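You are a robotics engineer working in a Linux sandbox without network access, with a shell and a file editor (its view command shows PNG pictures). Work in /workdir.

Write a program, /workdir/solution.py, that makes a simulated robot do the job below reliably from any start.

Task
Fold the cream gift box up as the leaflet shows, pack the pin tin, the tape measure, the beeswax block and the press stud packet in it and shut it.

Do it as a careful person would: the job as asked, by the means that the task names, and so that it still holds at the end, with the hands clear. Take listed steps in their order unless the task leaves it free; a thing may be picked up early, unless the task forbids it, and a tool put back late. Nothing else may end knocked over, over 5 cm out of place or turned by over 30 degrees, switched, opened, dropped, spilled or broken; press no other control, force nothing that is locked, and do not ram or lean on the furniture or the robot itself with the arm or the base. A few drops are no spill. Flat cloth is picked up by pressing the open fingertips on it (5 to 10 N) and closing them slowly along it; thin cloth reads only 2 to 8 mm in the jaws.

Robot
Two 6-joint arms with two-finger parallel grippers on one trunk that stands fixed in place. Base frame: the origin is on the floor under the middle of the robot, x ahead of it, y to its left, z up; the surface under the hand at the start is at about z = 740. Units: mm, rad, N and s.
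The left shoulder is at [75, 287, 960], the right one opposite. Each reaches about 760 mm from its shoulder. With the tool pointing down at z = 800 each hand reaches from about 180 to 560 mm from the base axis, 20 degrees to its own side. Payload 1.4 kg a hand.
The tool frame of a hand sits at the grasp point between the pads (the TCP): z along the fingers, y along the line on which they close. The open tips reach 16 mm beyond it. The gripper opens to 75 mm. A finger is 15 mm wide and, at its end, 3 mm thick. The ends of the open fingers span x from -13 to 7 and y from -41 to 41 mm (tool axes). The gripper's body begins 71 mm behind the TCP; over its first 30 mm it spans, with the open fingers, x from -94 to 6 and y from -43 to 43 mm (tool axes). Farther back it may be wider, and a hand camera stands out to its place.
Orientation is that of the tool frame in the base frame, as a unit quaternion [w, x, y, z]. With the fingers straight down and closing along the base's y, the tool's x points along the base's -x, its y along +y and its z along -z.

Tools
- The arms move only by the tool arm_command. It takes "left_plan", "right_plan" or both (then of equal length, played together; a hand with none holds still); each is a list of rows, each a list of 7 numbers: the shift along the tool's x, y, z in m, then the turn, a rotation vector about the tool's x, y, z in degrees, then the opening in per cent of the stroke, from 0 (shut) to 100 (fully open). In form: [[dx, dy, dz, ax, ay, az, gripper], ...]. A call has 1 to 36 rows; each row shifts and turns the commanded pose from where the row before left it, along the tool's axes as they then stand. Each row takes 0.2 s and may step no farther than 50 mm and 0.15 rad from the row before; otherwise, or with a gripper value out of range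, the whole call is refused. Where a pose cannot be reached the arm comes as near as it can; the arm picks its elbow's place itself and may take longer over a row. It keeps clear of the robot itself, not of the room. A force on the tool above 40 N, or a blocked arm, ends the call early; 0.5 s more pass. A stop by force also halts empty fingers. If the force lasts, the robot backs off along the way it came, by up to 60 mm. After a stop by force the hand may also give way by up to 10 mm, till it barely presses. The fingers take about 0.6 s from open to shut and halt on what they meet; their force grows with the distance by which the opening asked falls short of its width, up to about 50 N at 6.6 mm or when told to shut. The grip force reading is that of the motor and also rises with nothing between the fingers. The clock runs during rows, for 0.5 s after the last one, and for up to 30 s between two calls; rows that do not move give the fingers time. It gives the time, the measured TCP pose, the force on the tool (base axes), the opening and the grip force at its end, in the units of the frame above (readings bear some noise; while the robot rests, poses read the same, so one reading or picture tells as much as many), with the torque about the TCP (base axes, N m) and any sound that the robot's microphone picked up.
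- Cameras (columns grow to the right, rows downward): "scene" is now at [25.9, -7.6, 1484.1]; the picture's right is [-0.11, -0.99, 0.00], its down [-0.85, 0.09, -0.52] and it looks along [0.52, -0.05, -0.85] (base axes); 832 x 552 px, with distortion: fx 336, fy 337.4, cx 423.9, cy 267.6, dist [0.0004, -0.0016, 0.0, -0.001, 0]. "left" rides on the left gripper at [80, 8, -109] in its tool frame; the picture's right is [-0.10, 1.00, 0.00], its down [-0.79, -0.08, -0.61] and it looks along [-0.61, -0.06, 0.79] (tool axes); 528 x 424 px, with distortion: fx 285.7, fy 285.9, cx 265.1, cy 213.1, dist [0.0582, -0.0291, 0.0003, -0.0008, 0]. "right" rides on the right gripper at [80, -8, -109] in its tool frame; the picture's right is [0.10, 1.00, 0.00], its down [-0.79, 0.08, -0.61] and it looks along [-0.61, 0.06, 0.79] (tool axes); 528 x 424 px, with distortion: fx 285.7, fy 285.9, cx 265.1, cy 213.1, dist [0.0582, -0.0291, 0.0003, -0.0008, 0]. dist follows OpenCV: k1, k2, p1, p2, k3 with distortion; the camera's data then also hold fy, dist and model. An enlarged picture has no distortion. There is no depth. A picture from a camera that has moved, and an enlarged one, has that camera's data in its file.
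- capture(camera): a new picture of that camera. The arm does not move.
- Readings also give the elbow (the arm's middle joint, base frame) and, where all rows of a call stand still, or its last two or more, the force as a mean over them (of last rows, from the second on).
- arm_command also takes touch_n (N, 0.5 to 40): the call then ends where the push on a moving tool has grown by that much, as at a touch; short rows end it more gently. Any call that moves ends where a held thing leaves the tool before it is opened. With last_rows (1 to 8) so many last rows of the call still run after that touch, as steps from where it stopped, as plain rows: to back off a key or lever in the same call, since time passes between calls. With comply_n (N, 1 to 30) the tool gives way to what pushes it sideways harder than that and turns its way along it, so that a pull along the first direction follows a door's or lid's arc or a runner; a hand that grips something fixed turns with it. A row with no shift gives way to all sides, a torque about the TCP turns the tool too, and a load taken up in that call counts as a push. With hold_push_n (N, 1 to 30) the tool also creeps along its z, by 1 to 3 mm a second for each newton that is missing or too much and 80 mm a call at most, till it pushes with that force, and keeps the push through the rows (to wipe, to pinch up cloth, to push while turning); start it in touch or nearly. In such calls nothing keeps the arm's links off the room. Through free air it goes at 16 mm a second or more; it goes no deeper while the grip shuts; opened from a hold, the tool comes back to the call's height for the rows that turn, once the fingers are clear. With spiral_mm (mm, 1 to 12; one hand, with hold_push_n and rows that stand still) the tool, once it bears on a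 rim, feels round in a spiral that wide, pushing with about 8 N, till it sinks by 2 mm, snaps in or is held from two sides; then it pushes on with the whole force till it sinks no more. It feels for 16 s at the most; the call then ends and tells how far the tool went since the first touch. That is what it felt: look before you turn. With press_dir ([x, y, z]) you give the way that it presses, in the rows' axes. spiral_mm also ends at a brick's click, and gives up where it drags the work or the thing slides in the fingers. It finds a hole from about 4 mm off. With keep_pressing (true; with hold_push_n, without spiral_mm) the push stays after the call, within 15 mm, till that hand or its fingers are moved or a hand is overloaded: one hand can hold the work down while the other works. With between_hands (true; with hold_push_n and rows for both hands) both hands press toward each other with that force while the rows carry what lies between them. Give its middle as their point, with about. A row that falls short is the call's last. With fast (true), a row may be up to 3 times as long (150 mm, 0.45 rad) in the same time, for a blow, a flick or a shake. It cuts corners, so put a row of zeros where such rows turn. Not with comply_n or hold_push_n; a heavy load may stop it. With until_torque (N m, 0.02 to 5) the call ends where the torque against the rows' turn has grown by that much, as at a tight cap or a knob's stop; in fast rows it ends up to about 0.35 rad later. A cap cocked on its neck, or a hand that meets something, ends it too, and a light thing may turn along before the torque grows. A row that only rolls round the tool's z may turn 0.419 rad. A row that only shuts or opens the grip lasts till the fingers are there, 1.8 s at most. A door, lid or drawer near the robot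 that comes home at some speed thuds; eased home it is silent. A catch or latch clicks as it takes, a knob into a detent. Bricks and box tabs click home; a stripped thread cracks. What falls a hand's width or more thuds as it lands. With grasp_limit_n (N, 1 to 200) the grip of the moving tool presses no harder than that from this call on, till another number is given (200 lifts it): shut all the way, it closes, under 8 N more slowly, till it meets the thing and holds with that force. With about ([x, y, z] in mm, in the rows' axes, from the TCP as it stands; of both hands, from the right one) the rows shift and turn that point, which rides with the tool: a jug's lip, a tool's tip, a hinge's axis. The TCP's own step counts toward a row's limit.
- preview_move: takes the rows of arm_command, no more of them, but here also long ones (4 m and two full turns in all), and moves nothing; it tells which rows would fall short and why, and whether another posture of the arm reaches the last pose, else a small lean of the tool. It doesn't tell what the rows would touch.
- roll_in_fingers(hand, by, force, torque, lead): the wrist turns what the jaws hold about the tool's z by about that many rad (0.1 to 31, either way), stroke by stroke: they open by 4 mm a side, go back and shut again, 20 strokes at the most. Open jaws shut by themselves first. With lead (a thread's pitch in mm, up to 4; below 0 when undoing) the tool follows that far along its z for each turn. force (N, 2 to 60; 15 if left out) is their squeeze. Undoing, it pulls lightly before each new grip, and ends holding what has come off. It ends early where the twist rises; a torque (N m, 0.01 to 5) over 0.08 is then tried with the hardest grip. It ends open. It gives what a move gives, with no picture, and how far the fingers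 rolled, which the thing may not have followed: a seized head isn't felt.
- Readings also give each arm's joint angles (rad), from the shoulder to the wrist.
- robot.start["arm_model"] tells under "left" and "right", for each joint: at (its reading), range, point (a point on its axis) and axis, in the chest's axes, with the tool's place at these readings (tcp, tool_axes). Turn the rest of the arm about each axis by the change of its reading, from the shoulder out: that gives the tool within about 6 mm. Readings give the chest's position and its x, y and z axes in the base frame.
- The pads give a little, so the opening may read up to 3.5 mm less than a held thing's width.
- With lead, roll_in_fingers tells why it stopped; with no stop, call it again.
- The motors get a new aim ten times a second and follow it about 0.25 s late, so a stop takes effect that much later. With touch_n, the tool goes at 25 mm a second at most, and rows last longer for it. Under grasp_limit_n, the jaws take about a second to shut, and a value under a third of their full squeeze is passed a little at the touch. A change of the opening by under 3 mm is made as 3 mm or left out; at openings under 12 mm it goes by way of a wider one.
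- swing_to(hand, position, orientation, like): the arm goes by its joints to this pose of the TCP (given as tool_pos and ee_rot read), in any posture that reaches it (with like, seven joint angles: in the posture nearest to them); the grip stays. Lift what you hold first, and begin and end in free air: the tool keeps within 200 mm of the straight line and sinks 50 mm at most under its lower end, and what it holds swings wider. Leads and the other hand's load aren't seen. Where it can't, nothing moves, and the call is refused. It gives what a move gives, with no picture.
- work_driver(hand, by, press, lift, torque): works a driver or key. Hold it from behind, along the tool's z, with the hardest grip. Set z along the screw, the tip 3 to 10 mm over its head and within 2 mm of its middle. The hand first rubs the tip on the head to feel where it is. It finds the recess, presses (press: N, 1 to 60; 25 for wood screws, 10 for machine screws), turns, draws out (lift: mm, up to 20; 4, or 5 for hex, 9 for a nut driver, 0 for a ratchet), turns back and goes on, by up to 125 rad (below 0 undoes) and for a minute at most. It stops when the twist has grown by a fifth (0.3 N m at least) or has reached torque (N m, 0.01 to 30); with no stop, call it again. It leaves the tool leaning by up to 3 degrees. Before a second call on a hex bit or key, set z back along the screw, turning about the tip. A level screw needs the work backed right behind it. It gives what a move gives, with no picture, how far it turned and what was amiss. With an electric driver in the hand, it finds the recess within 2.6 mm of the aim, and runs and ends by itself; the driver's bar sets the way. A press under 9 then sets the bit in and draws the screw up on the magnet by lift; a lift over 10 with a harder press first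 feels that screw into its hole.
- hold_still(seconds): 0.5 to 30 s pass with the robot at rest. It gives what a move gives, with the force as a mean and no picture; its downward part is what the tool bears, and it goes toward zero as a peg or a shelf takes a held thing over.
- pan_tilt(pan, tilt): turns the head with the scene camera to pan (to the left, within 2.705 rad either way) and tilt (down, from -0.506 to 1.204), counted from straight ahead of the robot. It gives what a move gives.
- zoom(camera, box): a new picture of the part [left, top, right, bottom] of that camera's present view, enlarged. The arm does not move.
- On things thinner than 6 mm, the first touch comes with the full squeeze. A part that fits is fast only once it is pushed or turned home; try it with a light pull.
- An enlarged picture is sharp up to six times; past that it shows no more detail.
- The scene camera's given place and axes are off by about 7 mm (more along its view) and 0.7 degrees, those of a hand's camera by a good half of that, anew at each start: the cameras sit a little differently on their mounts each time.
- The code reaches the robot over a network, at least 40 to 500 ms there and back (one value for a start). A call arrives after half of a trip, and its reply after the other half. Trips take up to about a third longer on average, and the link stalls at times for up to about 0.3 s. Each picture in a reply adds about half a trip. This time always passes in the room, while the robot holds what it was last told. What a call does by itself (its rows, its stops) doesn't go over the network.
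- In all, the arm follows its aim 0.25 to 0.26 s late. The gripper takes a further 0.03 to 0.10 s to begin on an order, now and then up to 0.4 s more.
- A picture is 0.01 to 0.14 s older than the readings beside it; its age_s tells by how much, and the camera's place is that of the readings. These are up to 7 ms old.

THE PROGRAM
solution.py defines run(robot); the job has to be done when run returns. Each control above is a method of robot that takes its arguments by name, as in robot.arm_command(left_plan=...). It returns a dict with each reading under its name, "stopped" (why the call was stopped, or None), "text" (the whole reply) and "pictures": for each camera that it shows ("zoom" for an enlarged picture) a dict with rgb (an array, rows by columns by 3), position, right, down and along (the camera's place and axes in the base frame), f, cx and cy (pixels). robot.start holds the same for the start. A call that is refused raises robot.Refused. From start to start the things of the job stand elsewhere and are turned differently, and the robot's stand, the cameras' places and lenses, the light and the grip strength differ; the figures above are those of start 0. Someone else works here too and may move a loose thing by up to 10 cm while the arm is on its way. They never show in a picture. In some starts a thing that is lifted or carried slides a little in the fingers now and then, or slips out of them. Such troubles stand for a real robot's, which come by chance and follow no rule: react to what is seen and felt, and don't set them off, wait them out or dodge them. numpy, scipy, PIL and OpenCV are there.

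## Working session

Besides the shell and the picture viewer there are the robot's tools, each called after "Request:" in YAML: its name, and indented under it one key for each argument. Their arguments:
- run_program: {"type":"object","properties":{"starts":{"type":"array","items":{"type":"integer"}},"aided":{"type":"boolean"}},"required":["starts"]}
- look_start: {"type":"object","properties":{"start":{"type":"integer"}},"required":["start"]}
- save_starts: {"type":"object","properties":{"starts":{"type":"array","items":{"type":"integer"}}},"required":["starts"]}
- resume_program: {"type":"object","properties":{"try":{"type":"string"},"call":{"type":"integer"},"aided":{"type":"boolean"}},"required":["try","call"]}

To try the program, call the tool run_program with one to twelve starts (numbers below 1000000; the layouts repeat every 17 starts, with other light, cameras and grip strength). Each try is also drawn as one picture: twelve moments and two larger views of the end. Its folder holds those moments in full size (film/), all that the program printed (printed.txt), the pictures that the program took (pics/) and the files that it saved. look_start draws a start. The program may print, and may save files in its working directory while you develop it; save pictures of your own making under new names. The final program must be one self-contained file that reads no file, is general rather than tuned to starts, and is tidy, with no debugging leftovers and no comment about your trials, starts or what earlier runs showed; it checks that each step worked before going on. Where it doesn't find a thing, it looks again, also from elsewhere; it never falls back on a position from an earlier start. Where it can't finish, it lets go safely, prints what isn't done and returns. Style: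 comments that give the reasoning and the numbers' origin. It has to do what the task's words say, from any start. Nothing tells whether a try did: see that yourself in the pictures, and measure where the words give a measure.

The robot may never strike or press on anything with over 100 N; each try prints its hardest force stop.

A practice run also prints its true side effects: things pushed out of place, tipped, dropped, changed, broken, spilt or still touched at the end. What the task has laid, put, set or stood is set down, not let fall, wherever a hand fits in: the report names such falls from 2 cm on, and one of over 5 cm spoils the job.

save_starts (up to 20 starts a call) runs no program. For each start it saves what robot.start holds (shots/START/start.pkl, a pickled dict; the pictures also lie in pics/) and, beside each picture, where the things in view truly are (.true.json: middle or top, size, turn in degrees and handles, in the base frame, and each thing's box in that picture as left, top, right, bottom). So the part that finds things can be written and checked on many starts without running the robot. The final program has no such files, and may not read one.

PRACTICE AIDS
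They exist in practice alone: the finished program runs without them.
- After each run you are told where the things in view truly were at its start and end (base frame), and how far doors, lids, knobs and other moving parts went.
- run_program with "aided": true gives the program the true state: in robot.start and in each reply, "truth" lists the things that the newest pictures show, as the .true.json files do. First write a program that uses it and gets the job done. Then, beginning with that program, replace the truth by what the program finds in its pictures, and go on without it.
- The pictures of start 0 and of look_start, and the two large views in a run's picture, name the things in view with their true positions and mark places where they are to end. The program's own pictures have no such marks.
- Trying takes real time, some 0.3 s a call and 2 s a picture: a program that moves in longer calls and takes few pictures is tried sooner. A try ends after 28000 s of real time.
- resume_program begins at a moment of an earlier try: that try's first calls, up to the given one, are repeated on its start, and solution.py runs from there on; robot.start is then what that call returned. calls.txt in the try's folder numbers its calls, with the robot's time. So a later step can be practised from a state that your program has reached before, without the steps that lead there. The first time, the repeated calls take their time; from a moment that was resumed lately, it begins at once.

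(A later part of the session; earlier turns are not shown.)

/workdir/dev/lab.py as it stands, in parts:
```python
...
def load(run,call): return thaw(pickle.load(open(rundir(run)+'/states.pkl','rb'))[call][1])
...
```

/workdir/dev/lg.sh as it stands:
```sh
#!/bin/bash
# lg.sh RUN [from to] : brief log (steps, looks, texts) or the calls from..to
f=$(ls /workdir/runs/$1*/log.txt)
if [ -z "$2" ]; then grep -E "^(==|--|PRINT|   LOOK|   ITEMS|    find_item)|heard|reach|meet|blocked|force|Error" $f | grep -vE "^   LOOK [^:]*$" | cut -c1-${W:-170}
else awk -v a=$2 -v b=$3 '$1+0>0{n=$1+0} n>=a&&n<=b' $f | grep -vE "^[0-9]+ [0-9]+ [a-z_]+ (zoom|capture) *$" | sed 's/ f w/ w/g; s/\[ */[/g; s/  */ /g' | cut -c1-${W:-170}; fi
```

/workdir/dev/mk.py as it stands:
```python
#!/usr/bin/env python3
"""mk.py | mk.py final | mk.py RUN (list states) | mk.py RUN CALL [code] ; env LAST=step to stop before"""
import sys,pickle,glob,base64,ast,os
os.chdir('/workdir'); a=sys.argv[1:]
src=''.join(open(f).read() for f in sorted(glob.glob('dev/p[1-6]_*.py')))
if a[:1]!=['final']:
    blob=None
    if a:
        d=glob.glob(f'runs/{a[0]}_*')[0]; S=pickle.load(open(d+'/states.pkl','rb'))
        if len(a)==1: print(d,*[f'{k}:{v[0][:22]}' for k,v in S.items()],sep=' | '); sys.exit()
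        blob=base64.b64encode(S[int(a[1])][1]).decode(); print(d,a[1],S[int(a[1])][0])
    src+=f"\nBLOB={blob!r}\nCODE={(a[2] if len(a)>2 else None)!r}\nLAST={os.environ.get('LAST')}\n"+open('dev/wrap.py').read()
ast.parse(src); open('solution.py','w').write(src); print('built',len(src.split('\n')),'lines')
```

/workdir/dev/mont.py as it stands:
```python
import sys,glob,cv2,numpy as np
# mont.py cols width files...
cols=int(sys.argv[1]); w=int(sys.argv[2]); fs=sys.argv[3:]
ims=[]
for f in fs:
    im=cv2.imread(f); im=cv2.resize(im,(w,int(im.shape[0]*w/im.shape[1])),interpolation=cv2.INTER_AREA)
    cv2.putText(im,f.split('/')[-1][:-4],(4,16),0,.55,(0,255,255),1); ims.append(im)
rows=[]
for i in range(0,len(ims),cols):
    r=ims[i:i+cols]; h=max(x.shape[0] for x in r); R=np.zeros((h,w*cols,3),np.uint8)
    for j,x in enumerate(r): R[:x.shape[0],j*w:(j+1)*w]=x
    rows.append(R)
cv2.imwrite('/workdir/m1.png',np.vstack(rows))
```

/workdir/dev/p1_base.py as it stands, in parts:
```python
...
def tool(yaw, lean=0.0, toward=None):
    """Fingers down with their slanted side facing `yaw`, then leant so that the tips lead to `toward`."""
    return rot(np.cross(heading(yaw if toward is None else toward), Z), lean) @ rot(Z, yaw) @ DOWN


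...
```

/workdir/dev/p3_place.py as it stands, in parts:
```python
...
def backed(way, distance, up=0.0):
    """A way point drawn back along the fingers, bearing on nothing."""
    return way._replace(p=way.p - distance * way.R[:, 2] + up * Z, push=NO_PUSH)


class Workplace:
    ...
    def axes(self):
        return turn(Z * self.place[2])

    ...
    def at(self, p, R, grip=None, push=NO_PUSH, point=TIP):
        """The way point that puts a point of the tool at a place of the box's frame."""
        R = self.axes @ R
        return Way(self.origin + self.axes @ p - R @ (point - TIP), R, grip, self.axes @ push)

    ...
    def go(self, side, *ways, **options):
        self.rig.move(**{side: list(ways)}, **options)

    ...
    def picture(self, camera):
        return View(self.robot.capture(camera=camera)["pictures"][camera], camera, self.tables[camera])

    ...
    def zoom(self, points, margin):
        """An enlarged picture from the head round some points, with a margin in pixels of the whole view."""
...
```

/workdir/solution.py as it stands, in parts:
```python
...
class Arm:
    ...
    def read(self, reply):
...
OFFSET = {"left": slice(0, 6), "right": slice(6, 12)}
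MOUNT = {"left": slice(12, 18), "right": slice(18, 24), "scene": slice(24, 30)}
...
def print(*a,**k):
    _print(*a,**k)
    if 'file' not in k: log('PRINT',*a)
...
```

Request:
resume_program:
  try: "068_start1"
  call: 751
  aided: true

```text
start 1: the program ran to its end; ended at 2636 s after 442 calls; force stops 1, the hardest at 41 N; side effects: none; picture: runs/069_start1/film.png
truly, at the start (base frame, mm): cream gift box middle [390.0, -72.0, 741.0], turned -171.0 degrees; pin tin middle [363.0, 257.0, 749.0], turned -130.0 degrees; cream gift box inside top [390.0, -73.0, 742.0], turned -171.0 degrees; tape measure middle [277.0, 201.0, 750.0], turned 71.0 degrees; beeswax block middle [636.0, 234.0, 749.0], turned 78.0 degrees; press stud packet middle [453.0, 190.0, 749.0], turned 133.0 degrees; cream gift box right front ear middle [251.0, 14.0, 741.0], turned to -0.0 degrees (shut 90.0, open 0.0); cream gift box right side middle [268.0, -91.0, 741.0], turned to 0.0 degrees (shut 90.0, open 0.0); cream gift box front wall middle [373.0, 34.0, 741.0], turned to -0.0 degrees (shut 90.0, open 0.0); cream gift box inner wall middle [364.0, 93.0, 741.0], turned to -0.0 degrees (shut 90.0, open 0.0); cream gift box wall top middle [368.0, 64.0, 741.0], turned to -0.0 degrees (shut 90.0, open 0.0); cream gift box right back ear middle [285.0, -196.0, 741.0], turned to 0.0 degrees (shut 90.0, open 0.0); cream gift box back wall middle [407.0, -177.0, 741.0], turned to -0.0 degrees (shut 90.0, open 0.0); cream gift box left front ear middle [495.0, 53.0, 741.0], turned to -0.0 degrees (shut 90.0, open 0.0); cream gift box left side middle [512.0, -52.0, 741.0], turned to 0.0 degrees (shut 90.0, open 0.0); cream gift box right lid wing middle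 [311.0, -301.0, 741.0], turned to 0.0 degrees (shut 90.0, open 0.0)
truly, at the end (base frame, mm): cream gift box middle [348.0, -73.0, 741.0], turned 174.0 degrees; cream gift box inside top [348.0, -74.0, 742.0], turned 174.0 degrees; tape measure middle [314.0, -35.0, 752.0], turned 21.0 degrees; beeswax block middle [307.0, -102.0, 751.0], turned -6.0 degrees; press stud packet middle [388.0, -100.0, 751.0], turned 85.0 degrees; cream gift box back wall middle [339.0, -154.0, 769.0], turned to 85.1 degrees (shut 90.0, open 0.0); cream gift box right back ear middle [273.0, -143.0, 768.0], turned to 89.4 degrees (shut 90.0, open 0.0); cream gift box lid flap middle [354.0, -9.0, 888.0], turned to -14.5 degrees (shut 90.0, open 0.0); cream gift box left back ear middle [406.0, -157.0, 768.0], turned to 89.4 degrees (shut 90.0, open 0.0); cream gift box lid middle [346.0, -91.0, 834.0], turned to 64.8 degrees (shut 90.0, open 0.0); cream gift box wall top middle [356.0, 4.0, 796.0], turned to 96.8 degrees (shut 90.0, open 0.0); cream gift box right front ear middle [289.0, 11.0, 768.0], turned to 89.6 degrees (shut 90.0, open 0.0); cream gift box front wall middle [356.0, 7.0, 769.0], turned to 89.5 degrees (shut 90.0, open 0.0); cream gift box inner wall middle [356.0, 1.0, 768.0], turned to 82.4 degrees (shut 90.0, open 0.0); cream gift box right lid wing middle [255.0, -67.0, 817.0], turned to 88.2 degrees (shut 90.0, open 0.0); cream gift box left lid wing middle [439.0, -87.0, 817.0], turned to 90.4 degrees (shut 90.0, open 0.0)
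truly, parts that move: cream gift box right front ear turns from 90 (shut) to 0 (open) degrees: -0 at the start, -0 to 90.2 on the way, 89.6 at the end; cream gift box right side turns from 90 (shut) to 0 (open) degrees: 0 at the start, 0 to 89.8 on the way, 89.8 at the end; cream gift box front wall turns from 90 (shut) to 0 (open) degrees: -0 at the start, -0 to 90.5 on the way, 89.5 at the end; cream gift box inner wall turns from 90 (shut) to 0 (open) degrees: -0 at the start, -0 to 91.5 on the way, 82.4 at the end; cream gift box wall top turns from 90 (shut) to 0 (open) degrees: -0 at the start, -0 to 97.2 on the way, 96.8 at the end; cream gift box right back ear turns from 90 (shut) to 0 (open) degrees: 0 at the start, 0 to 111.9 on the way, 89.4 at the end; cream gift box back wall turns from 90 (shut) to 0 (open) degrees: -0 at the start, -0 to 91 on the way, 85.1 at the end; cream gift box left front ear turns from 90 (shut) to 0 (open) degrees: -0 at the start, -0 to -0 on the way, -0 at the end
Trying to shut the lid: the lid does not stay shut
Trying to shut the lid: the lid does not stay shut
Trying to shut the lid: stopped in row 3 (left hand): the force on the tool passed its limit at 41 N (the readings are from after the stop); the commanded pose is now the measured one
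Not done: shut the lid
calls 1193 t 2636 cpu 20
```

```bash
cd /workdir; W=200 dev/lg.sh 069 | head -40; n=$(grep -m1 -oP "STEP 20.*call \K[0-9]+" runs/069*/log.txt); W=190 dev/lg.sh 069 $n $((n+62))
```

```text
== STEP 19 pack the four things (call 751, cpu 1)
   LOOK [361.8 -64.3  -6.7] d[ 9.8 -1.3  0.3] back:21>21/27 lid:3>3/-5 nbe:81>81/84 nw:88>88/87
   ITEMS press[403 -99]90 s0.73 d[13. -3.] pin[411 -37]0 s0.86 d[16. -2.] beeswax[321 -97]174 s0.96 d[11. -1.] tape[329 -33]0 s0.71 d[11. -3.]
== STEP 20 shut the lid (call 753, cpu 2)
-- swing_lid (call 753)
   LOOK [361.8 -64.3  -6.7] d[ 9.8 -1.3  0.3] back:21>21/27 lid:3>3/-5 nbe:81>82/84 nw:88>89/87
-- tuck_flap (call 766)
-- press_lid (call 788)
   LOOK [366.3 -65.7  -4.9] d[12.3 -0.7  1.1] back:88>90/84 lid:80>55/61 flap:88>88/15 nbe:82>79/89 nw:89>89/88
-- swing_lid (call 803)
   LOOK [365.9 -65.8  -5. ] d[11.9 -0.8  1. ] lid:55>56/61 flap:88>88/15 nbe:79>80/89 nw:89>88/88
-- tuck_flap (call 816)
-- press_lid (call 836)
   LOOK [363.8 -60.   -4.4] d[ 9.8 -2.  -0.4] lid:80>64/64 flap:88>88/-2 nbe:80>76/90 nw:88>88/88
-- swing_lid (call 851)
   LOOK [363.9 -60.   -4.4] d[ 9.9 -2.  -0.4] flap:88>88/-2 nbe:76>74/90 nw:88>88/88
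-- tuck_flap (call 862)
-- press_lid (call 884)
   LOOK [363.7 -54.7  -4.5] d[10.7 -1.7 -0.5] lid:80>64/64 flap:88>88/-2 nbe:74>77/89 nw:88>88/88
PRINT Trying to shut the lid: the lid does not stay shut
-- stand_back (call 899)
== STEP 20 shut the lid (call 903, cpu 8)
-- swing_lid (call 903)
   LOOK [363.7 -54.6  -4.5] d[10.7 -1.6 -0.5] flap:88>88/-2 nbe:77>60/89 nw:88>88/88
-- tuck_flap (call 916)
-- press_lid (call 936)
   LOOK [363.8 -49.1  -5. ] d[10.8 -2.1  0. ] lid:80>64/64 flap:88>88/-3 nbe:60>65/89 nw:88>87/88
-- swing_lid (call 948)
   LOOK [363.9 -49.1  -5. ] d[10.9 -2.1  0. ] flap:88>88/-3 nbe:65>61/89 nw:87>87/88
-- tuck_flap (call 959)
-- press_lid (call 981)
   LOOK [364.8 -44.   -5.1] d[10.8 -2.  -0.1] lid:80>64/64 flap:88>85/-2 nbe:61>47/89 nw:87>87/88
-- swing_lid (call 996)
   LOOK [365.  -43.9  -5.1] d[11.  -1.9 -0.1] flap:85>84/-2 nbe:47>59/89 nw:87>87/88
-- tuck_flap (call 1007)
-- press_lid (call 1028)
   LOOK [364.9 -39.1  -5.4] d[ 9.9 -2.1 -0.4] lid:80>64/64 flap:88>85/-3 nbe:59>58/89 nw:87>87/88
PRINT Trying to shut the lid: the lid does not stay shut
-- stand_back (call 1043)
== STEP 20 shut the lid (call 1047, cpu 14)
 ITEMS press[403 -99]90 s0.73 d[13. -3.] pin[411 -37]0 s0.86 d[16. -2.] beeswax[321 -97]174 s0.96 d[11. -1.] tape[329 -33]0 s0.71 d[11. -3.]
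== STEP 20 shut the lid (call 753, cpu 2)
-- swing_lid (call 753)
754 1667 swing_lid L[1 106 111] e[1.2 0.7 1. ] w0.0 
 LOOK [361.8 -64.3 -6.7] d[9.8 -1.3 0.3] back:21>21/27 lid:3>3/-5 nbe:81>82/84 nw:88>89/87
756 1671 swing_lid L[0 92 50] e[-0.1 -0.5 1.9] w0.0 
757 1672 swing_lid L[1 91 48] e[0.8 -0.8 -0.3] w0.0 
758 1674 swing_lid L[-1 92 47] e[-1.4 0.1 -1. ] w0.0 
759 1675 swing_lid L[-2 93 46] e[-2.3 0.8 -2. ] w0.0 
760 1677 swing_lid L[2 83 49] e[2.4 1.4 0.7] w0.0 
761 1681 swing_lid R[-1 -289 65] e[-0.9 2.3 -1.5] w0.0 
762 1682 swing_lid R[0 -291 66] e[-0.2 -0.2 -0.2] w0.0 
763 1684 swing_lid R[-2 -254 54] e[-2.2 1. -0.2] w0.0 
764 1692 swing_lid R[-4 -46 124] e[-3.7 1. -4.5] f[-0. 1.8 -0.9] w0.0 lid=24 back=90 nbe=90
765 1694 swing_lid R[-4 -28 113] e[-3.8 1.3 -4.6] f[0. 1.5 -1.3] w0.0 lid=40
766 1697 swing_lid L[-1 123 172] e[-1.3 -1.7 1.8] w0.0 fbe=90
-- tuck_flap (call 766)
767 1699 tuck_flap L[-1 77 191] e[-0.5 -0.3 2. ] w48.8 
768 1701 tuck_flap L[0 59 161] e[0.4 1.9 3.5] w53.0 lid=41
769 1702 tuck_flap L[0 59 161] e[0.2 2. 3.5] w52.6 
770 1704 tuck_flap L[0 59 159] e[-0.2 2.1 0.9] w52.6 lid=44 flap=64 back=88
771 1705 tuck_flap L[0 59 157] e[-0.1 1.8 -0.5] w52.6 lid=46 back=87
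772 1708 tuck_flap L[-1 61 108] e[-1.3 4.2 -4.4] f[-0. 0.2 -0.4] w49.5 flap=65 lid=70 nw=88 back=86
773 1712 tuck_flap R[-4 -87 56] e[-3.8 5. 11.5] w0.0 back=90 lid=85 flap=55
774 1713 tuck_flap R[-3 -86 54] e[-3. 6. 10.4] w0.0 lid=86 flap=48
775 1715 tuck_flap R[-3 -86 54] e[-3. 5.6 9.8] w0.0 flap=45
776 1716 tuck_flap R[-3 -86 53] e[-2.7 5.6 9.1] w0.0 flap=42
777 1718 tuck_flap R[-2 -81 53] e[-1.5 0.9 9.2] f[-0. 0.3 0. ] w0.0 lid=87 flap=38 fbe=91
778 1720 tuck_flap L[2 50 110] e[1.7 -5.4 -0.5] f[-0. -1. -1.3] w45.6 R[-1 -78 53] e[-0.7 3.6 9. ] f[-0. 1.5 0. ] w0.0 flap=37
779 1721 tuck_flap L[1 46 106] e[1. -6.4 -2.8] f[-0. -1.9 -1.8] w42.5 R[0 -76 53] e[-0.4 5.9 9.3] f[0. 2.5 0. ] w0.0 flap=36
780 1723 tuck_flap L[0 42 105] e[-0.2 -8.1 -2.5] f[0. -2.3 -2. ] w39.8 R[0 -76 53] e[-0.3 6.2 9.4] f[-0. 3. 0.] w0.0 
781 1725 tuck_flap L[-2 41 103] e[-2.2 -6.4 -3.9] f[0. -2.3 -2. ] w35.9 R[0 -76 53] e[-0.4 6.3 9.3] f[-0. 3. 0.] w0.0 
782 1727 tuck_flap L[-3 47 87] e[-2.8 -4.9 -6.1] f[0. -2.1 -1.6] w35.9 R[-1 -75 54] e[-0.6 7.3 9.7] f[0. 2.5 0. ] w0.0 
783 1729 tuck_flap L[-4 49 76] e[-3.7 -4.8 -5.2] f[0. -2.2 -1.4] w35.9 R[-1 -75 54] e[-0.6 7.4 9.7] f[0. 2.5 0. ] w0.0 
784 1731 tuck_flap L[-3 51 68] e[-3.2 -4.4 -4.3] f[-0. -2.3 -1.2] w35.9 R[0 -74 54] e[-0.5 7.5 9.7] f[0. 2.5 0. ] w0.0 
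785 1733 tuck_flap L[-3 58 65] e[-3.1 1.9 -7.4] f[-0. 0.2 -0.7] w35.9 R[1 -75 54] e[0.8 6.7 9.6] w0.0 fbe=90
786 1737 tuck_flap R[5 -26 61] e[4.8 -20.1 -26.6] w0.0 flap=66 lid=83 front=90 fbe=106 nbe=106
787 1739 tuck_flap R[5 -22 60] e[5.3 -19.5 -18.3] f[-0. 0.3 -1. ] w0.0 flap=65 fbe=109 nbe=112
788 1742 tuck_flap L[0 95 101] e[-0.4 -1.3 0.1] w41.7 lid=87 flap=27 fbe=106 nbe=106
-- press_lid (call 788)
789 1744 press_lid R[9 -2 55] e[8.8 -1.7 -12.3] f[0. 0.3 -2.5] w0.0 lid=88 flap=4 front=90
790 1746 press_lid R[9 -1 55] e[9.1 -0.9 -4.7] f[0. 0. -2.5] w0.0 flap=3
791 1748 press_lid L[-2 59 85] e[-2.4 -1.5 -5.1] w0.0 
792 1750 press_lid L[-1 59 62] e[-1.2 -1. -4.4] w0.0 
793 1751 press_lid L[-1 59 64] e[-0.6 -1.3 -2.4] w0.0 
794 1752 press_lid L[0 59 67] e[0.4 -0.7 1.3] w0.0 
795 1754 press_lid L[0 60 67] e[-0. 0.4 0.9] w0.0 
796 1755 press_lid L[-2 63 56] e[-1.8 3.5 -1.3] f[0. 0. -3.] w0.0 flap=-2
797 1757 press_lid L[-1 65 55] e[-1.2 4.5 -2.4] f[0. 0. -7.] w0.0 flap=-5
798 1760 press_lid R[1 -73 84] e[0.6 -4.4 -32.8] w0.0 back=88 lid=91 nbe=90 fbe=90
799 1764 press_lid L[-2 58 152] e[-1.6 -1.8 1.9] w0.0 flap=15 lid=61 back=84 nbe=89
800 1768 park L[-85 438 220] e[-1.8 0.2 -0.1] w74.9 
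801 1771 park R[-13 -409 233] e[-0.1 11.4 13.5] w74.9 
802 1777 shut_lid hold_still 
 LOOK [366.3 -65.7 -4.9] d[12.3 -0.7 1.1] back:88>90/84 lid:80>55/61 flap:88>88/15 nbe:82>79/89 nw:89>89/88
-- swing_lid (call 803)
804 1783 swing_lid L[-3 106 108] e[-3.2 0.6 -2. ] w0.0 
 LOOK [365.9 -65.8 -5. ] d[11.9 -0.8 1. ] lid:55>56/61 flap:88>88/15 nbe:79>80/89 nw:89>88/88
806 1786 swing_lid L[-3 92 46] e[-2.5 0.4 -2.1] w0.0 
807 1788 swing_lid L[2 92 48] e[1.7 -0.4 0.2] w0.0 
808 1789 swing_lid L[0 91 50] e[0.2 -1. 1.7] w0.0 
809 1790 swing_lid L[0 91 50] e[0.4 -1.4 2.1] w0.0 
810 1792 swing_lid L[1 82 48] e[0.8 0.3 0.5] w0.0 
811 1797 swing_lid R[-3 -49 84] e[-2.6 -8. -41.7] w0.0 lid=60
812 1799 swing_lid R[-6 -39 114] e[-6. 2.8 -11.8] w0.0 
813 1800 swing_lid R[2 -39 131] e[1.6 2. 4.5] w0.0 
814 1802 swing_lid R[0 -41 130] e[-0.4 0.3 4.4] w0.0 
815 1803 swing_lid R[1 -21 114] e[1.2 0.2 3.1] f[0. 1.3 -1.5] w0.0 lid=59
```

View /workdir/runs/069_start1/film.png

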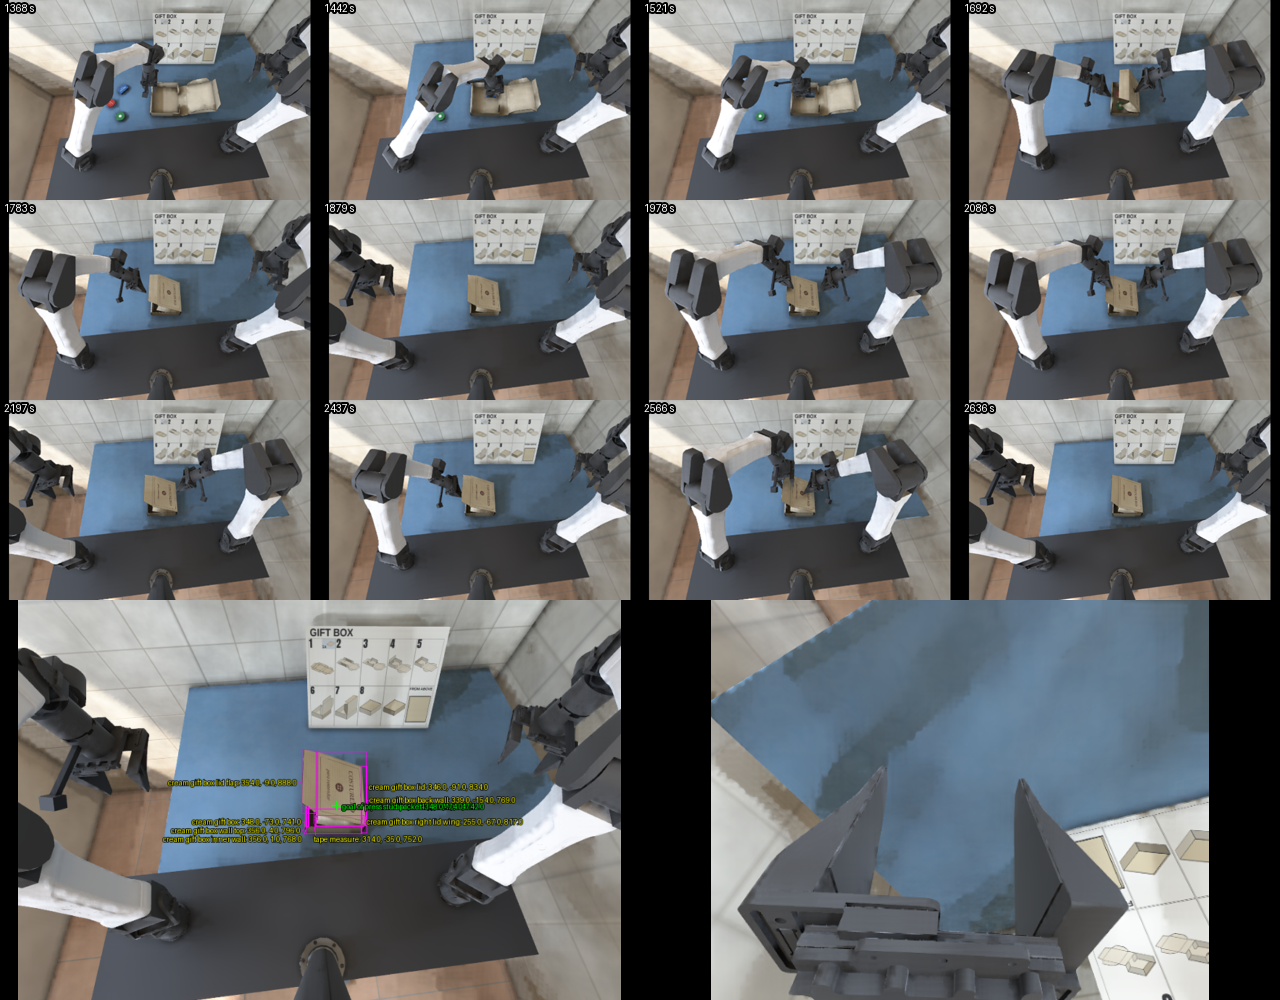

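```bash
cd /workdir; ls runs/065*/ runs/064*/; tail -60 runs/065*/printed.txt | cut -c1-220; grep -n "def close\|def tuck\|def shut\|behind" runs/065*/solution.py | head -20
```

```text
runs/064_start1/:
calls.txt
film
film.png
looks.pkl
pics
printed.txt
solution.py
states.pkl

runs/065_start1/:
calls.txt
film
film.png
looks.pkl
pics
printed.txt
solution.py
states.pkl
1146.8 up 84 11 58 88 95 89 -9 r[-2.4  1.9 -1.4] [354. -72.  -8.] w0
1149.6 lid 110 90 20 58 88 95 90 90 r[-1.1  1.1 -3.1] [354. -72.  -8.] w0
1152.2 lid 125 90 34 58 88 95 90 90 r[-2.7  0.5 -3.2] [354. -71.  -8.] w0
1154.8 lid 138 90 48 58 88 95 90 90 r[-2.5  0.6 -3.1] [354. -71.  -8.] w0
1164.3 take 90 61 62 88 95 90 90 l[-0.3  1.2  1.7] [353. -73.  -8.] w50
1174.8 Rback 90 61 63 88 95 90 90 r[ 1.  -0.1  2.3] [354. -72.  -8.] w50
1177.1 pinch 76 90 62 72 88 95 90 90 l[0.6 0.4 1.7] r[0.8 2.  3.9] [356. -70.  -9.] w46
1179.4 pinch 86 90 62 86 88 95 90 90 l[-1.  -0.5 -0.1] r[0.3 2.6 4.4] [355. -70.  -8.] w43
1181.8 pinch 97 90 60 100 88 95 90 90 l[ 0.2 -1.  -0.7] r[0.4 2.9 4.6] [355. -70.  -8.] w39
1184.1 pinch 108 90 62 107 88 95 90 90 l[-0.3  1.2 -1.9] r[0.6 3.2 4.9] [355. -69.  -8.] w34
1187.1 in 22 89 69 107 88 95 90 90 l[ 0.2  0.9 -3.3] r[1.  3.  4.1] [355. -69.  -8.] w34
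1189.7 in 17 89 74 106 88 95 90 90 l[ 0.   0.8 -3.2] r[1.1 2.8 3.9] [355. -69.  -8.] w34
1192.3 in 13 89 78 106 88 95 90 90 l[-0.3  0.1 -3.2] r[1.2 2.6 3.9] [355. -69.  -8.] w34
1194.5 relax 87 81 99 88 95 90 90 l[ 0.8  1.5 -3.9] r[-1.1 -2.1  2.1] [355. -71.  -8.] w34
1202.3 hold 87 81 98 88 95 90 90 r[-1.6 -1.3 -3.9] [355. -71.  -8.] w34
1205.9 open 87 81 94 88 94 90 90 l[2.3 1.3 2.9] [354. -73.  -8.] w42
1208.6 R 173 88 89 90 88 94 90 90 r[-1.8 -2.6 -5.8] [354. -73.  -8.] w42
1211.1 R 179 88 94 86 88 94 90 90 r[-1.7 -3.2 -4.9] [354. -73.  -8.] w42
1221.5 down 3 88 94 86 88 94 90 90 l[-6.3  6.4 -7.6] [354. -73.  -8.] w0
1223.6 down 7 88 94 86 88 94 90 90 l[-5.9  7.2 -8.7] [354. -73.  -8.] w0
1225.9 down 12 88 94 86 88 94 90 90 l[-5.6  8.4 -9.5] [354. -73.  -8.] w0
1229.4 Roff 88 94 86 88 -9 90 90 r[-1.8 -0.9  2.3] [354. -73.  -8.] w0
1234.4 free 88 94 86 88 94 90 90 l[-1.4 -0.9  2.2] [355. -73.  -8.] w0
1256.0 end [(355.0, -73.0, 741.0, -8.0, 0)]{'back': 87, 'lid': 94, 'rim': 88, 'near back ear': 89, 'far back ear': 89, 'inner': 91, 'front': 89, 'flap': 85, 'near wing': 88, 'far wing': 94}
55:# Dry friction keeps each joint this far (rad) behind its command, and the gears have this much play.
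951:def close_lid(L):
```

```bash
cd /workdir; sed -n '951,1020p' runs/065*/solution.py | cut -c1-260; cat > /tmp/a.py <<'E'
exec(open('/workdir/dev/lab.py').read())
j=load('069',766); print({h:(a.offset*1000).round() for h,a in j.arms.items()}, j.est.x[MOUNT['right']], j.est.x[MOUNT['scene']])
print(np.sqrt(np.diag(j.est.P))[OFFSET['right']]*1000)
E
python3 /tmp/a.py; grep -E "see_outline" runs/067*/log.txt
```

```text
def close_lid(L):
    A=L.A; W=('back','lid','flap','near wing','far wing','near back ear','far back ear')
    def go(tag,**k):
        L.go('',k.pop('settle',False),**k); t=T(L)
        if tag: print(L.rig.reply.get('heard') or '',end=''); L.zoom((0,-30,60),200); L.rig.reply=L.last; print(t,tag,angs(L,*W),*[h[0]+str(L.R.T@(A[h].pose()[0]-A[h].way.p)) for h in SIDES if h in k],truth_place(L.rig.reply)*[1,1,57.3],'w%.0f'%A['left'].width
    def lid(al,s,f=0):
        b=min(90,al-np.interp(al,[20,60,104],[4,8,14])); d=cs(180-al); n=cs(90-al); p=np.array([-79.6,.8])+55*cs(180-b)+s*d-2*n
        return L.at([0,*p],tool(0,50,90),0,[0,*(f*n)])
    def Lw(v,z,f=(0,0)): return L.at([0,v,z],tool(0,45,-90),0,[0,*f])
    L.rig.let_go('left',24); go('',left=[L.at([0,77.2,85],tool(0,0,-90))],speed=15)
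    go('',left=[Lw(105,80),Lw(92,48)],settle=True,speed=15); go('',left=[Lw(82,48)],speed=3)
    a0=getang(L,'back')+getang(L,'lid'); e=lid(a0,175); e=e._replace(p=e.p-25*Z)
    go('',right=[e._replace(p=e.p+80*Z),e],speed=20,settle=True); w=lid(a0,135); go('',right=[w._replace(p=w.p-20*Z)],speed=8)
    go('up',right=[lid(a,np.interp(a,[30,95],[135,80]),np.interp(a,[30,100],[.5,1.6])) for a in np.linspace(a0,95,10)],speed=12)
    for al in (110,125,138): go('lid %d'%al,right=[lid(a,80,2) for a in (al-6,al)],speed=8)
    H=np.array([-79.6,56.5])
    def pinch(ph,g,f=.7,up=0,wide=0,r1=23,r2=33,th=0):
        K=H+151.4*cs(ph); a=K-r1*cs(ph)+cs(ph+90); b=K+r2*cs(ph-g)+cs(ph-g+90); d=b-a
        return L.at([0,*((a+b)/2+[0,up])],tool(0,-np.degrees(np.arctan2(d[1],d[0])),-90),np.linalg.norm(d)+wide,[0,*(f*cs(ph-90)-th*cs(ph))])
    w=pinch(28,62,0,75); go('',left=[Lw(110,60),Lw(125,170),w._replace(R=Lw(0,0).R@rot(X,0),p=w.p+[0,20,0])._replace(R=L.R@tool(0,25,-90))],speed=20)
    go('',left=[pinch(28,66,0,45,4)],speed=10,settle=True)
    go('take',left=[pinch(28,66,.5,0,2)],speed=5,rest=2)
    def Rw(v,z,f=0): return L.at([0,v,z],tool(0,50,90),0,[0,f,0])
    p,R=A['right'].pose(); go('',right=[Way(p-20*R[:,2],push=np.zeros(3)),Rw(-100,95),Rw(-92,44)],speed=12,settle=True); go('Rback',right=[Rw(-82,44,.3)],speed=3)
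    for g,th in ((76,1.5),(86,2.5),(97,3),(108,3)): go('pinch %d'%g,left=[pinch(28,g,th=th)],right=[Rw(-82,44,th)],speed=5,rest=2)
    for ph in (22,17,13): go('in %d'%ph,left=[pinch(ph,108,th=2.5)],right=[Rw(-82,44,2.5)],speed=4,rest=2)
    go('relax',left=[pinch(13,108)],right=[Rw(-82,44)],speed=4,rest=2)
    go('',right=[Rw(-95,50),Rw(-95,90),lid(150,80,0)],speed=12)
    go('',right=[lid(158,80,0)],speed=12); go('hold',right=[lid(165,80,1.)],speed=5,rest=2)
    w=pinch(13,108,0,0,6); go('open',left=[w,w._replace(p=w.p-50*w.R[:,2])],speed=8,rest=2)
    for al in (173,179): go('R %d'%al,right=[lid(al,80,2.5)],speed=4,rest=2)
    def press(z,f): return L.at([0,60,z],tool(0,30,-90),0,[0,0,-f])
    go('',left=[press(90,0)]); go('',left=[press(66,0)],settle=True,speed=10)
    for f in (3,7,12): go('down %d'%f,left=[press(57,f)],speed=5,rest=2)
    p,R=A['right'].pose(); go('Roff',right=[Way(p+10*Z,push=np.zeros(3)),Way(p-90*R[:,2])],speed=12)
    go('free',left=[press(60,0),press(150,0)],speed=8); dwell(L,20); see(L,'end')
BLOB='gASVV2oAAAAAAACMFm51bXB5Ll9jb3JlLm11bHRpYXJyYXmUjAxfcmVjb25zdHJ1Y3SUk5SMBW51bXB5lIwHbmRhcnJheZSTlEsAhZRDAWKUh5RSlChLAUs2hZRoA4wFZHR5cGWUk5SMAmY4lImIh5RSlChLA4wBPJROTk5K/////0r/////SwB0lGKJQrABAADYecsSzwuUP5DatrTea1Q/y02gSIlLWT8TF/F+Aumiv5ubvtQInKc/gaiGCf
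def work(robot):
    L=Lab(robot,BLOB); setang(L,{'back':25,'lid':5}); L.zoom(); L.rig.reply=L.last; relook(L); sync(L,'back','lid')
    close_lid(L)
{'left': array([ 14.,  14., -18., -28.,  43., -29.]), 'right': array([ -2.,  -2.,   1., -44., -20., -75.])} [ 6.3 -2.6 -6.2 -0.  -0.  -0. ] [ 3.6  2.2 15.1 -0.   0.  -0. ]
[4.3 5.8 7.7 4.1 2.8 5.7]
    see_outline 140 [  8.   1.  -6. -42.  -8. -58.] [401.1 -68.3   9.3]
    see_outline 124 [  3.   2.  -4. -38. -14. -64.] [400.3 -71.2   9.3]
    see_outline 204 [  3.  -1.  -1. -39. -16. -66.] [399.6 -70.6   9.2]
    see_outline 141 [ -2.  -3.   2. -42. -17. -73.] [400.3 -72.3   9.3]
    see_outline 210 [ 14.   8.  -8. -33.  41. -30.] [399.8 -71.    9.5]
    see_outline 174 [ 14.   6.  -5. -34.  41. -31.] [399.8 -70.7   9.4]
    see_outline 156 [ 15.   9. -11. -32.  43. -27.] [400.3 -71.9   9.4]
    see_outline 186 [ 14.  11. -14. -31.  42. -30.] [400.6 -72.2   9.3]
    see_outline 137 [  1.  -1.   0. -44. -18. -72.] [ 388.4 -108.8    9.6]
    see_outline 146 [ -0.  -1.   1. -43. -19. -73.] [ 388.4 -109.     9.6]
    see_outline 200 [ -0.  -3.   2. -43. -20. -73.] [ 388.3 -108.9    9.6]
    see_outline 140 [ -1.  -3.   2. -44. -20. -74.] [ 388.4 -109.     9.6]
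    see_outline 224 [ 15.  12. -14. -29.  44. -28.] [ 388.3 -108.9    9.7]
    see_outline 178 [ 15.  11. -13. -29.  43. -28.] [ 388.2 -108.8    9.7]
    see_outline 165 [ 15.  13. -17. -28.  44. -25.] [ 388.4 -109.2    9.7]
    see_outline 214 [ 15.  13. -17. -29.  43. -28.] [ 388.6 -109.3    9.6]
```

```bash
cd /workdir; cat > /tmp/code.py <<'E'
def pic(job=job):
    job.zoom(job.origin+np.array([[0,-130,0],[0,100,0],[0,0,160],[-100,0,0]]),10)
def bw(v,z,job=job): return job.at((0,v,z),tool(0,50,90),0)
corner=job.lid_corner
pic(); job.picture('right')
above = corner(28, 62, 0, up=75)
job.go("left", above._replace(p=above.p + 20 * job.axes[:, 1], R=job.axes @ tool(0, 25, -90)), speed=20)
job.go("left", corner(28, 66, 0, up=45, wider=4), speed=10, settle=True)
job.go("left", corner(28, 66, 0.5, wider=2), speed=5, rest=2)
pic(); job.picture('right')
job.go("right", backed(job.arms["right"].way, 20), speed=12)
job.go("right", bw(-100, 95), speed=12); pic(); job.picture('right')
job.go("right", bw(-97, 75), speed=12); job.picture('right')
job.go("right", bw(-94, 58), speed=12); job.picture('right')
job.go("right", bw(-92, 44), speed=12); pic(); job.picture('right')
E
dev/mk.py 069 766 "$(cat /tmp/code.py)"
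```

```text
runs/069_start1 766 tuck_flap
built 1885 lines
```

Request:
resume_program:
  try: "069_start1"
  call: 766
  aided: true

```text
start 1: the program ran to its end; ended at 1725 s after 21 calls; force stops 0; side effects: kit box lid is still touched; picture: runs/070_start1/film.png
truly, at the start (base frame, mm): cream gift box middle [390.0, -72.0, 741.0], turned -171.0 degrees; pin tin middle [363.0, 257.0, 749.0], turned -130.0 degrees; cream gift box inside top [390.0, -73.0, 742.0], turned -171.0 degrees; tape measure middle [277.0, 201.0, 750.0], turned 71.0 degrees; beeswax block middle [636.0, 234.0, 749.0], turned 78.0 degrees; press stud packet middle [453.0, 190.0, 749.0], turned 133.0 degrees; cream gift box right front ear middle [251.0, 14.0, 741.0], turned to -0.0 degrees (shut 90.0, open 0.0); cream gift box right side middle [268.0, -91.0, 741.0], turned to 0.0 degrees (shut 90.0, open 0.0); cream gift box front wall middle [373.0, 34.0, 741.0], turned to -0.0 degrees (shut 90.0, open 0.0); cream gift box inner wall middle [364.0, 93.0, 741.0], turned to -0.0 degrees (shut 90.0, open 0.0); cream gift box wall top middle [368.0, 64.0, 741.0], turned to -0.0 degrees (shut 90.0, open 0.0); cream gift box right back ear middle [285.0, -196.0, 741.0], turned to 0.0 degrees (shut 90.0, open 0.0); cream gift box back wall middle [407.0, -177.0, 741.0], turned to -0.0 degrees (shut 90.0, open 0.0); cream gift box left front ear middle [495.0, 53.0, 741.0], turned to -0.0 degrees (shut 90.0, open 0.0); cream gift box left side middle [512.0, -52.0, 741.0], turned to 0.0 degrees (shut 90.0, open 0.0); cream gift box right lid wing middle [311.0, -301.0, 741.0], turned to 0.0 degrees (shut 90.0, open 0.0)
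truly, at the end (base frame, mm): cream gift box middle [347.0, -87.0, 741.0], turned 173.0 degrees; cream gift box back wall middle [338.0, -166.0, 769.0], turned to 90.5 degrees (shut 90.0, open 0.0); cream gift box wall top middle [356.0, -10.0, 796.0], turned to 87.7 degrees (shut 90.0, open 0.0); cream gift box lid flap middle [357.0, -1.0, 790.0], turned to 55.5 degrees (shut 90.0, open 0.0); cream gift box lid middle [347.0, -91.0, 802.0], turned to 84.9 degrees (shut 90.0, open 0.0); cream gift box right back ear middle [271.0, -156.0, 769.0], turned to 90.1 degrees (shut 90.0, open 0.0); cream gift box front wall middle [357.0, -8.0, 769.0], turned to 89.5 degrees (shut 90.0, open 0.0); cream gift box inner wall middle [356.0, -13.0, 769.0], turned to 91.5 degrees (shut 90.0, open 0.0); cream gift box right front ear middle [290.0, -2.0, 769.0], turned to 89.6 degrees (shut 90.0, open 0.0); cream gift box right lid wing middle [255.0, -74.0, 781.0], turned to 88.0 degrees (shut 90.0, open 0.0); cream gift box right side middle [251.0, -76.0, 769.0], turned to 89.1 degrees (shut 90.0, open 0.0); cream gift box left side middle [443.0, -99.0, 769.0], turned to 89.5 degrees (shut 90.0, open 0.0); box leaflet middle [714.0, -239.0, 873.0], turned -96.0 degrees
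truly, parts that move: cream gift box right front ear turns from 90 (shut) to 0 (open) degrees: -0 at the start, -0 to 89.6 on the way, 89.6 at the end; cream gift box right side turns from 90 (shut) to 0 (open) degrees: 0 at the start, 0 to 89.1 on the way, 89.1 at the end; cream gift box front wall turns from 90 (shut) to 0 (open) degrees: -0 at the start, -0 to 89.5 on the way, 89.5 at the end; cream gift box inner wall turns from 90 (shut) to 0 (open) degrees: -0 at the start, -0 to 91.5 on the way, 91.5 at the end; cream gift box wall top turns from 90 (shut) to 0 (open) degrees: -0 at the start, -0 to 87.7 on the way, 87.7 at the end; cream gift box right back ear turns from 90 (shut) to 0 (open) degrees: 0 at the start, 0 to 90.1 on the way, 90.1 at the end; cream gift box back wall turns from 90 (shut) to 0 (open) degrees: -0 at the start, -0 to 90.5 on the way, 90.5 at the end; cream gift box left front ear turns from 90 (shut) to 0 (open) degrees: -0 at the start, -0 to -0 on the way, -0 at the end
The box is folded, packed and shut.
calls 787 t 1723 cpu 1
```

```bash
cd /workdir; W=190 dev/lg.sh 070 700 900; python3 dev/mont.py 4 400 $(ls runs/070*/pics/*.png | grep -v /000)
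```

```text
768 1697 <module> capture 
769 1701 <module> L[-1 79 190] e[-1.3 0.9 1.4] w48.8 
770 1703 <module> L[1 58 162] e[0.7 1.5 3.7] w53.0 
771 1704 <module> L[0 59 161] e[0.3 2.1 2.9] w52.6 lid=42 flap=62
772 1705 <module> L[0 59 156] e[-0.3 1.7 -1.6] w52.6 lid=49 flap=63 back=86
773 1707 <module> L[-1 57 155] e[-0.9 -0.1 -2.4] w52.6 lid=50 back=85 nbe=89
774 1710 <module> L[-3 63 107] e[-3.4 5.6 -5.4] f[-0. 0.2 -0.4] w49.5 lid=71 nw=88 back=86
776 1710 <module> capture 
777 1713 <module> R[1 -43 128] e[0.6 1. -2.7] w0.0 
778 1716 <module> R[-1 -100 92] e[-1.1 -0.2 -2.9] w0.0 
780 1716 <module> capture 
781 1718 <module> R[-2 -97 71] e[-2. -0. -3.8] w0.0 
782 1718 <module> capture 
783 1721 <module> R[-4 -92 60] e[-3.8 2.1 1.7] w0.0 flap=61 back=89 lid=70
784 1721 <module> capture 
785 1723 <module> R[-3 -88 55] e[-3.5 4.4 11.4] w0.0 back=90 flap=56 lid=85 nbe=90
PRINT The box is folded, packed and shut.
787 1723 <module> capture 
```

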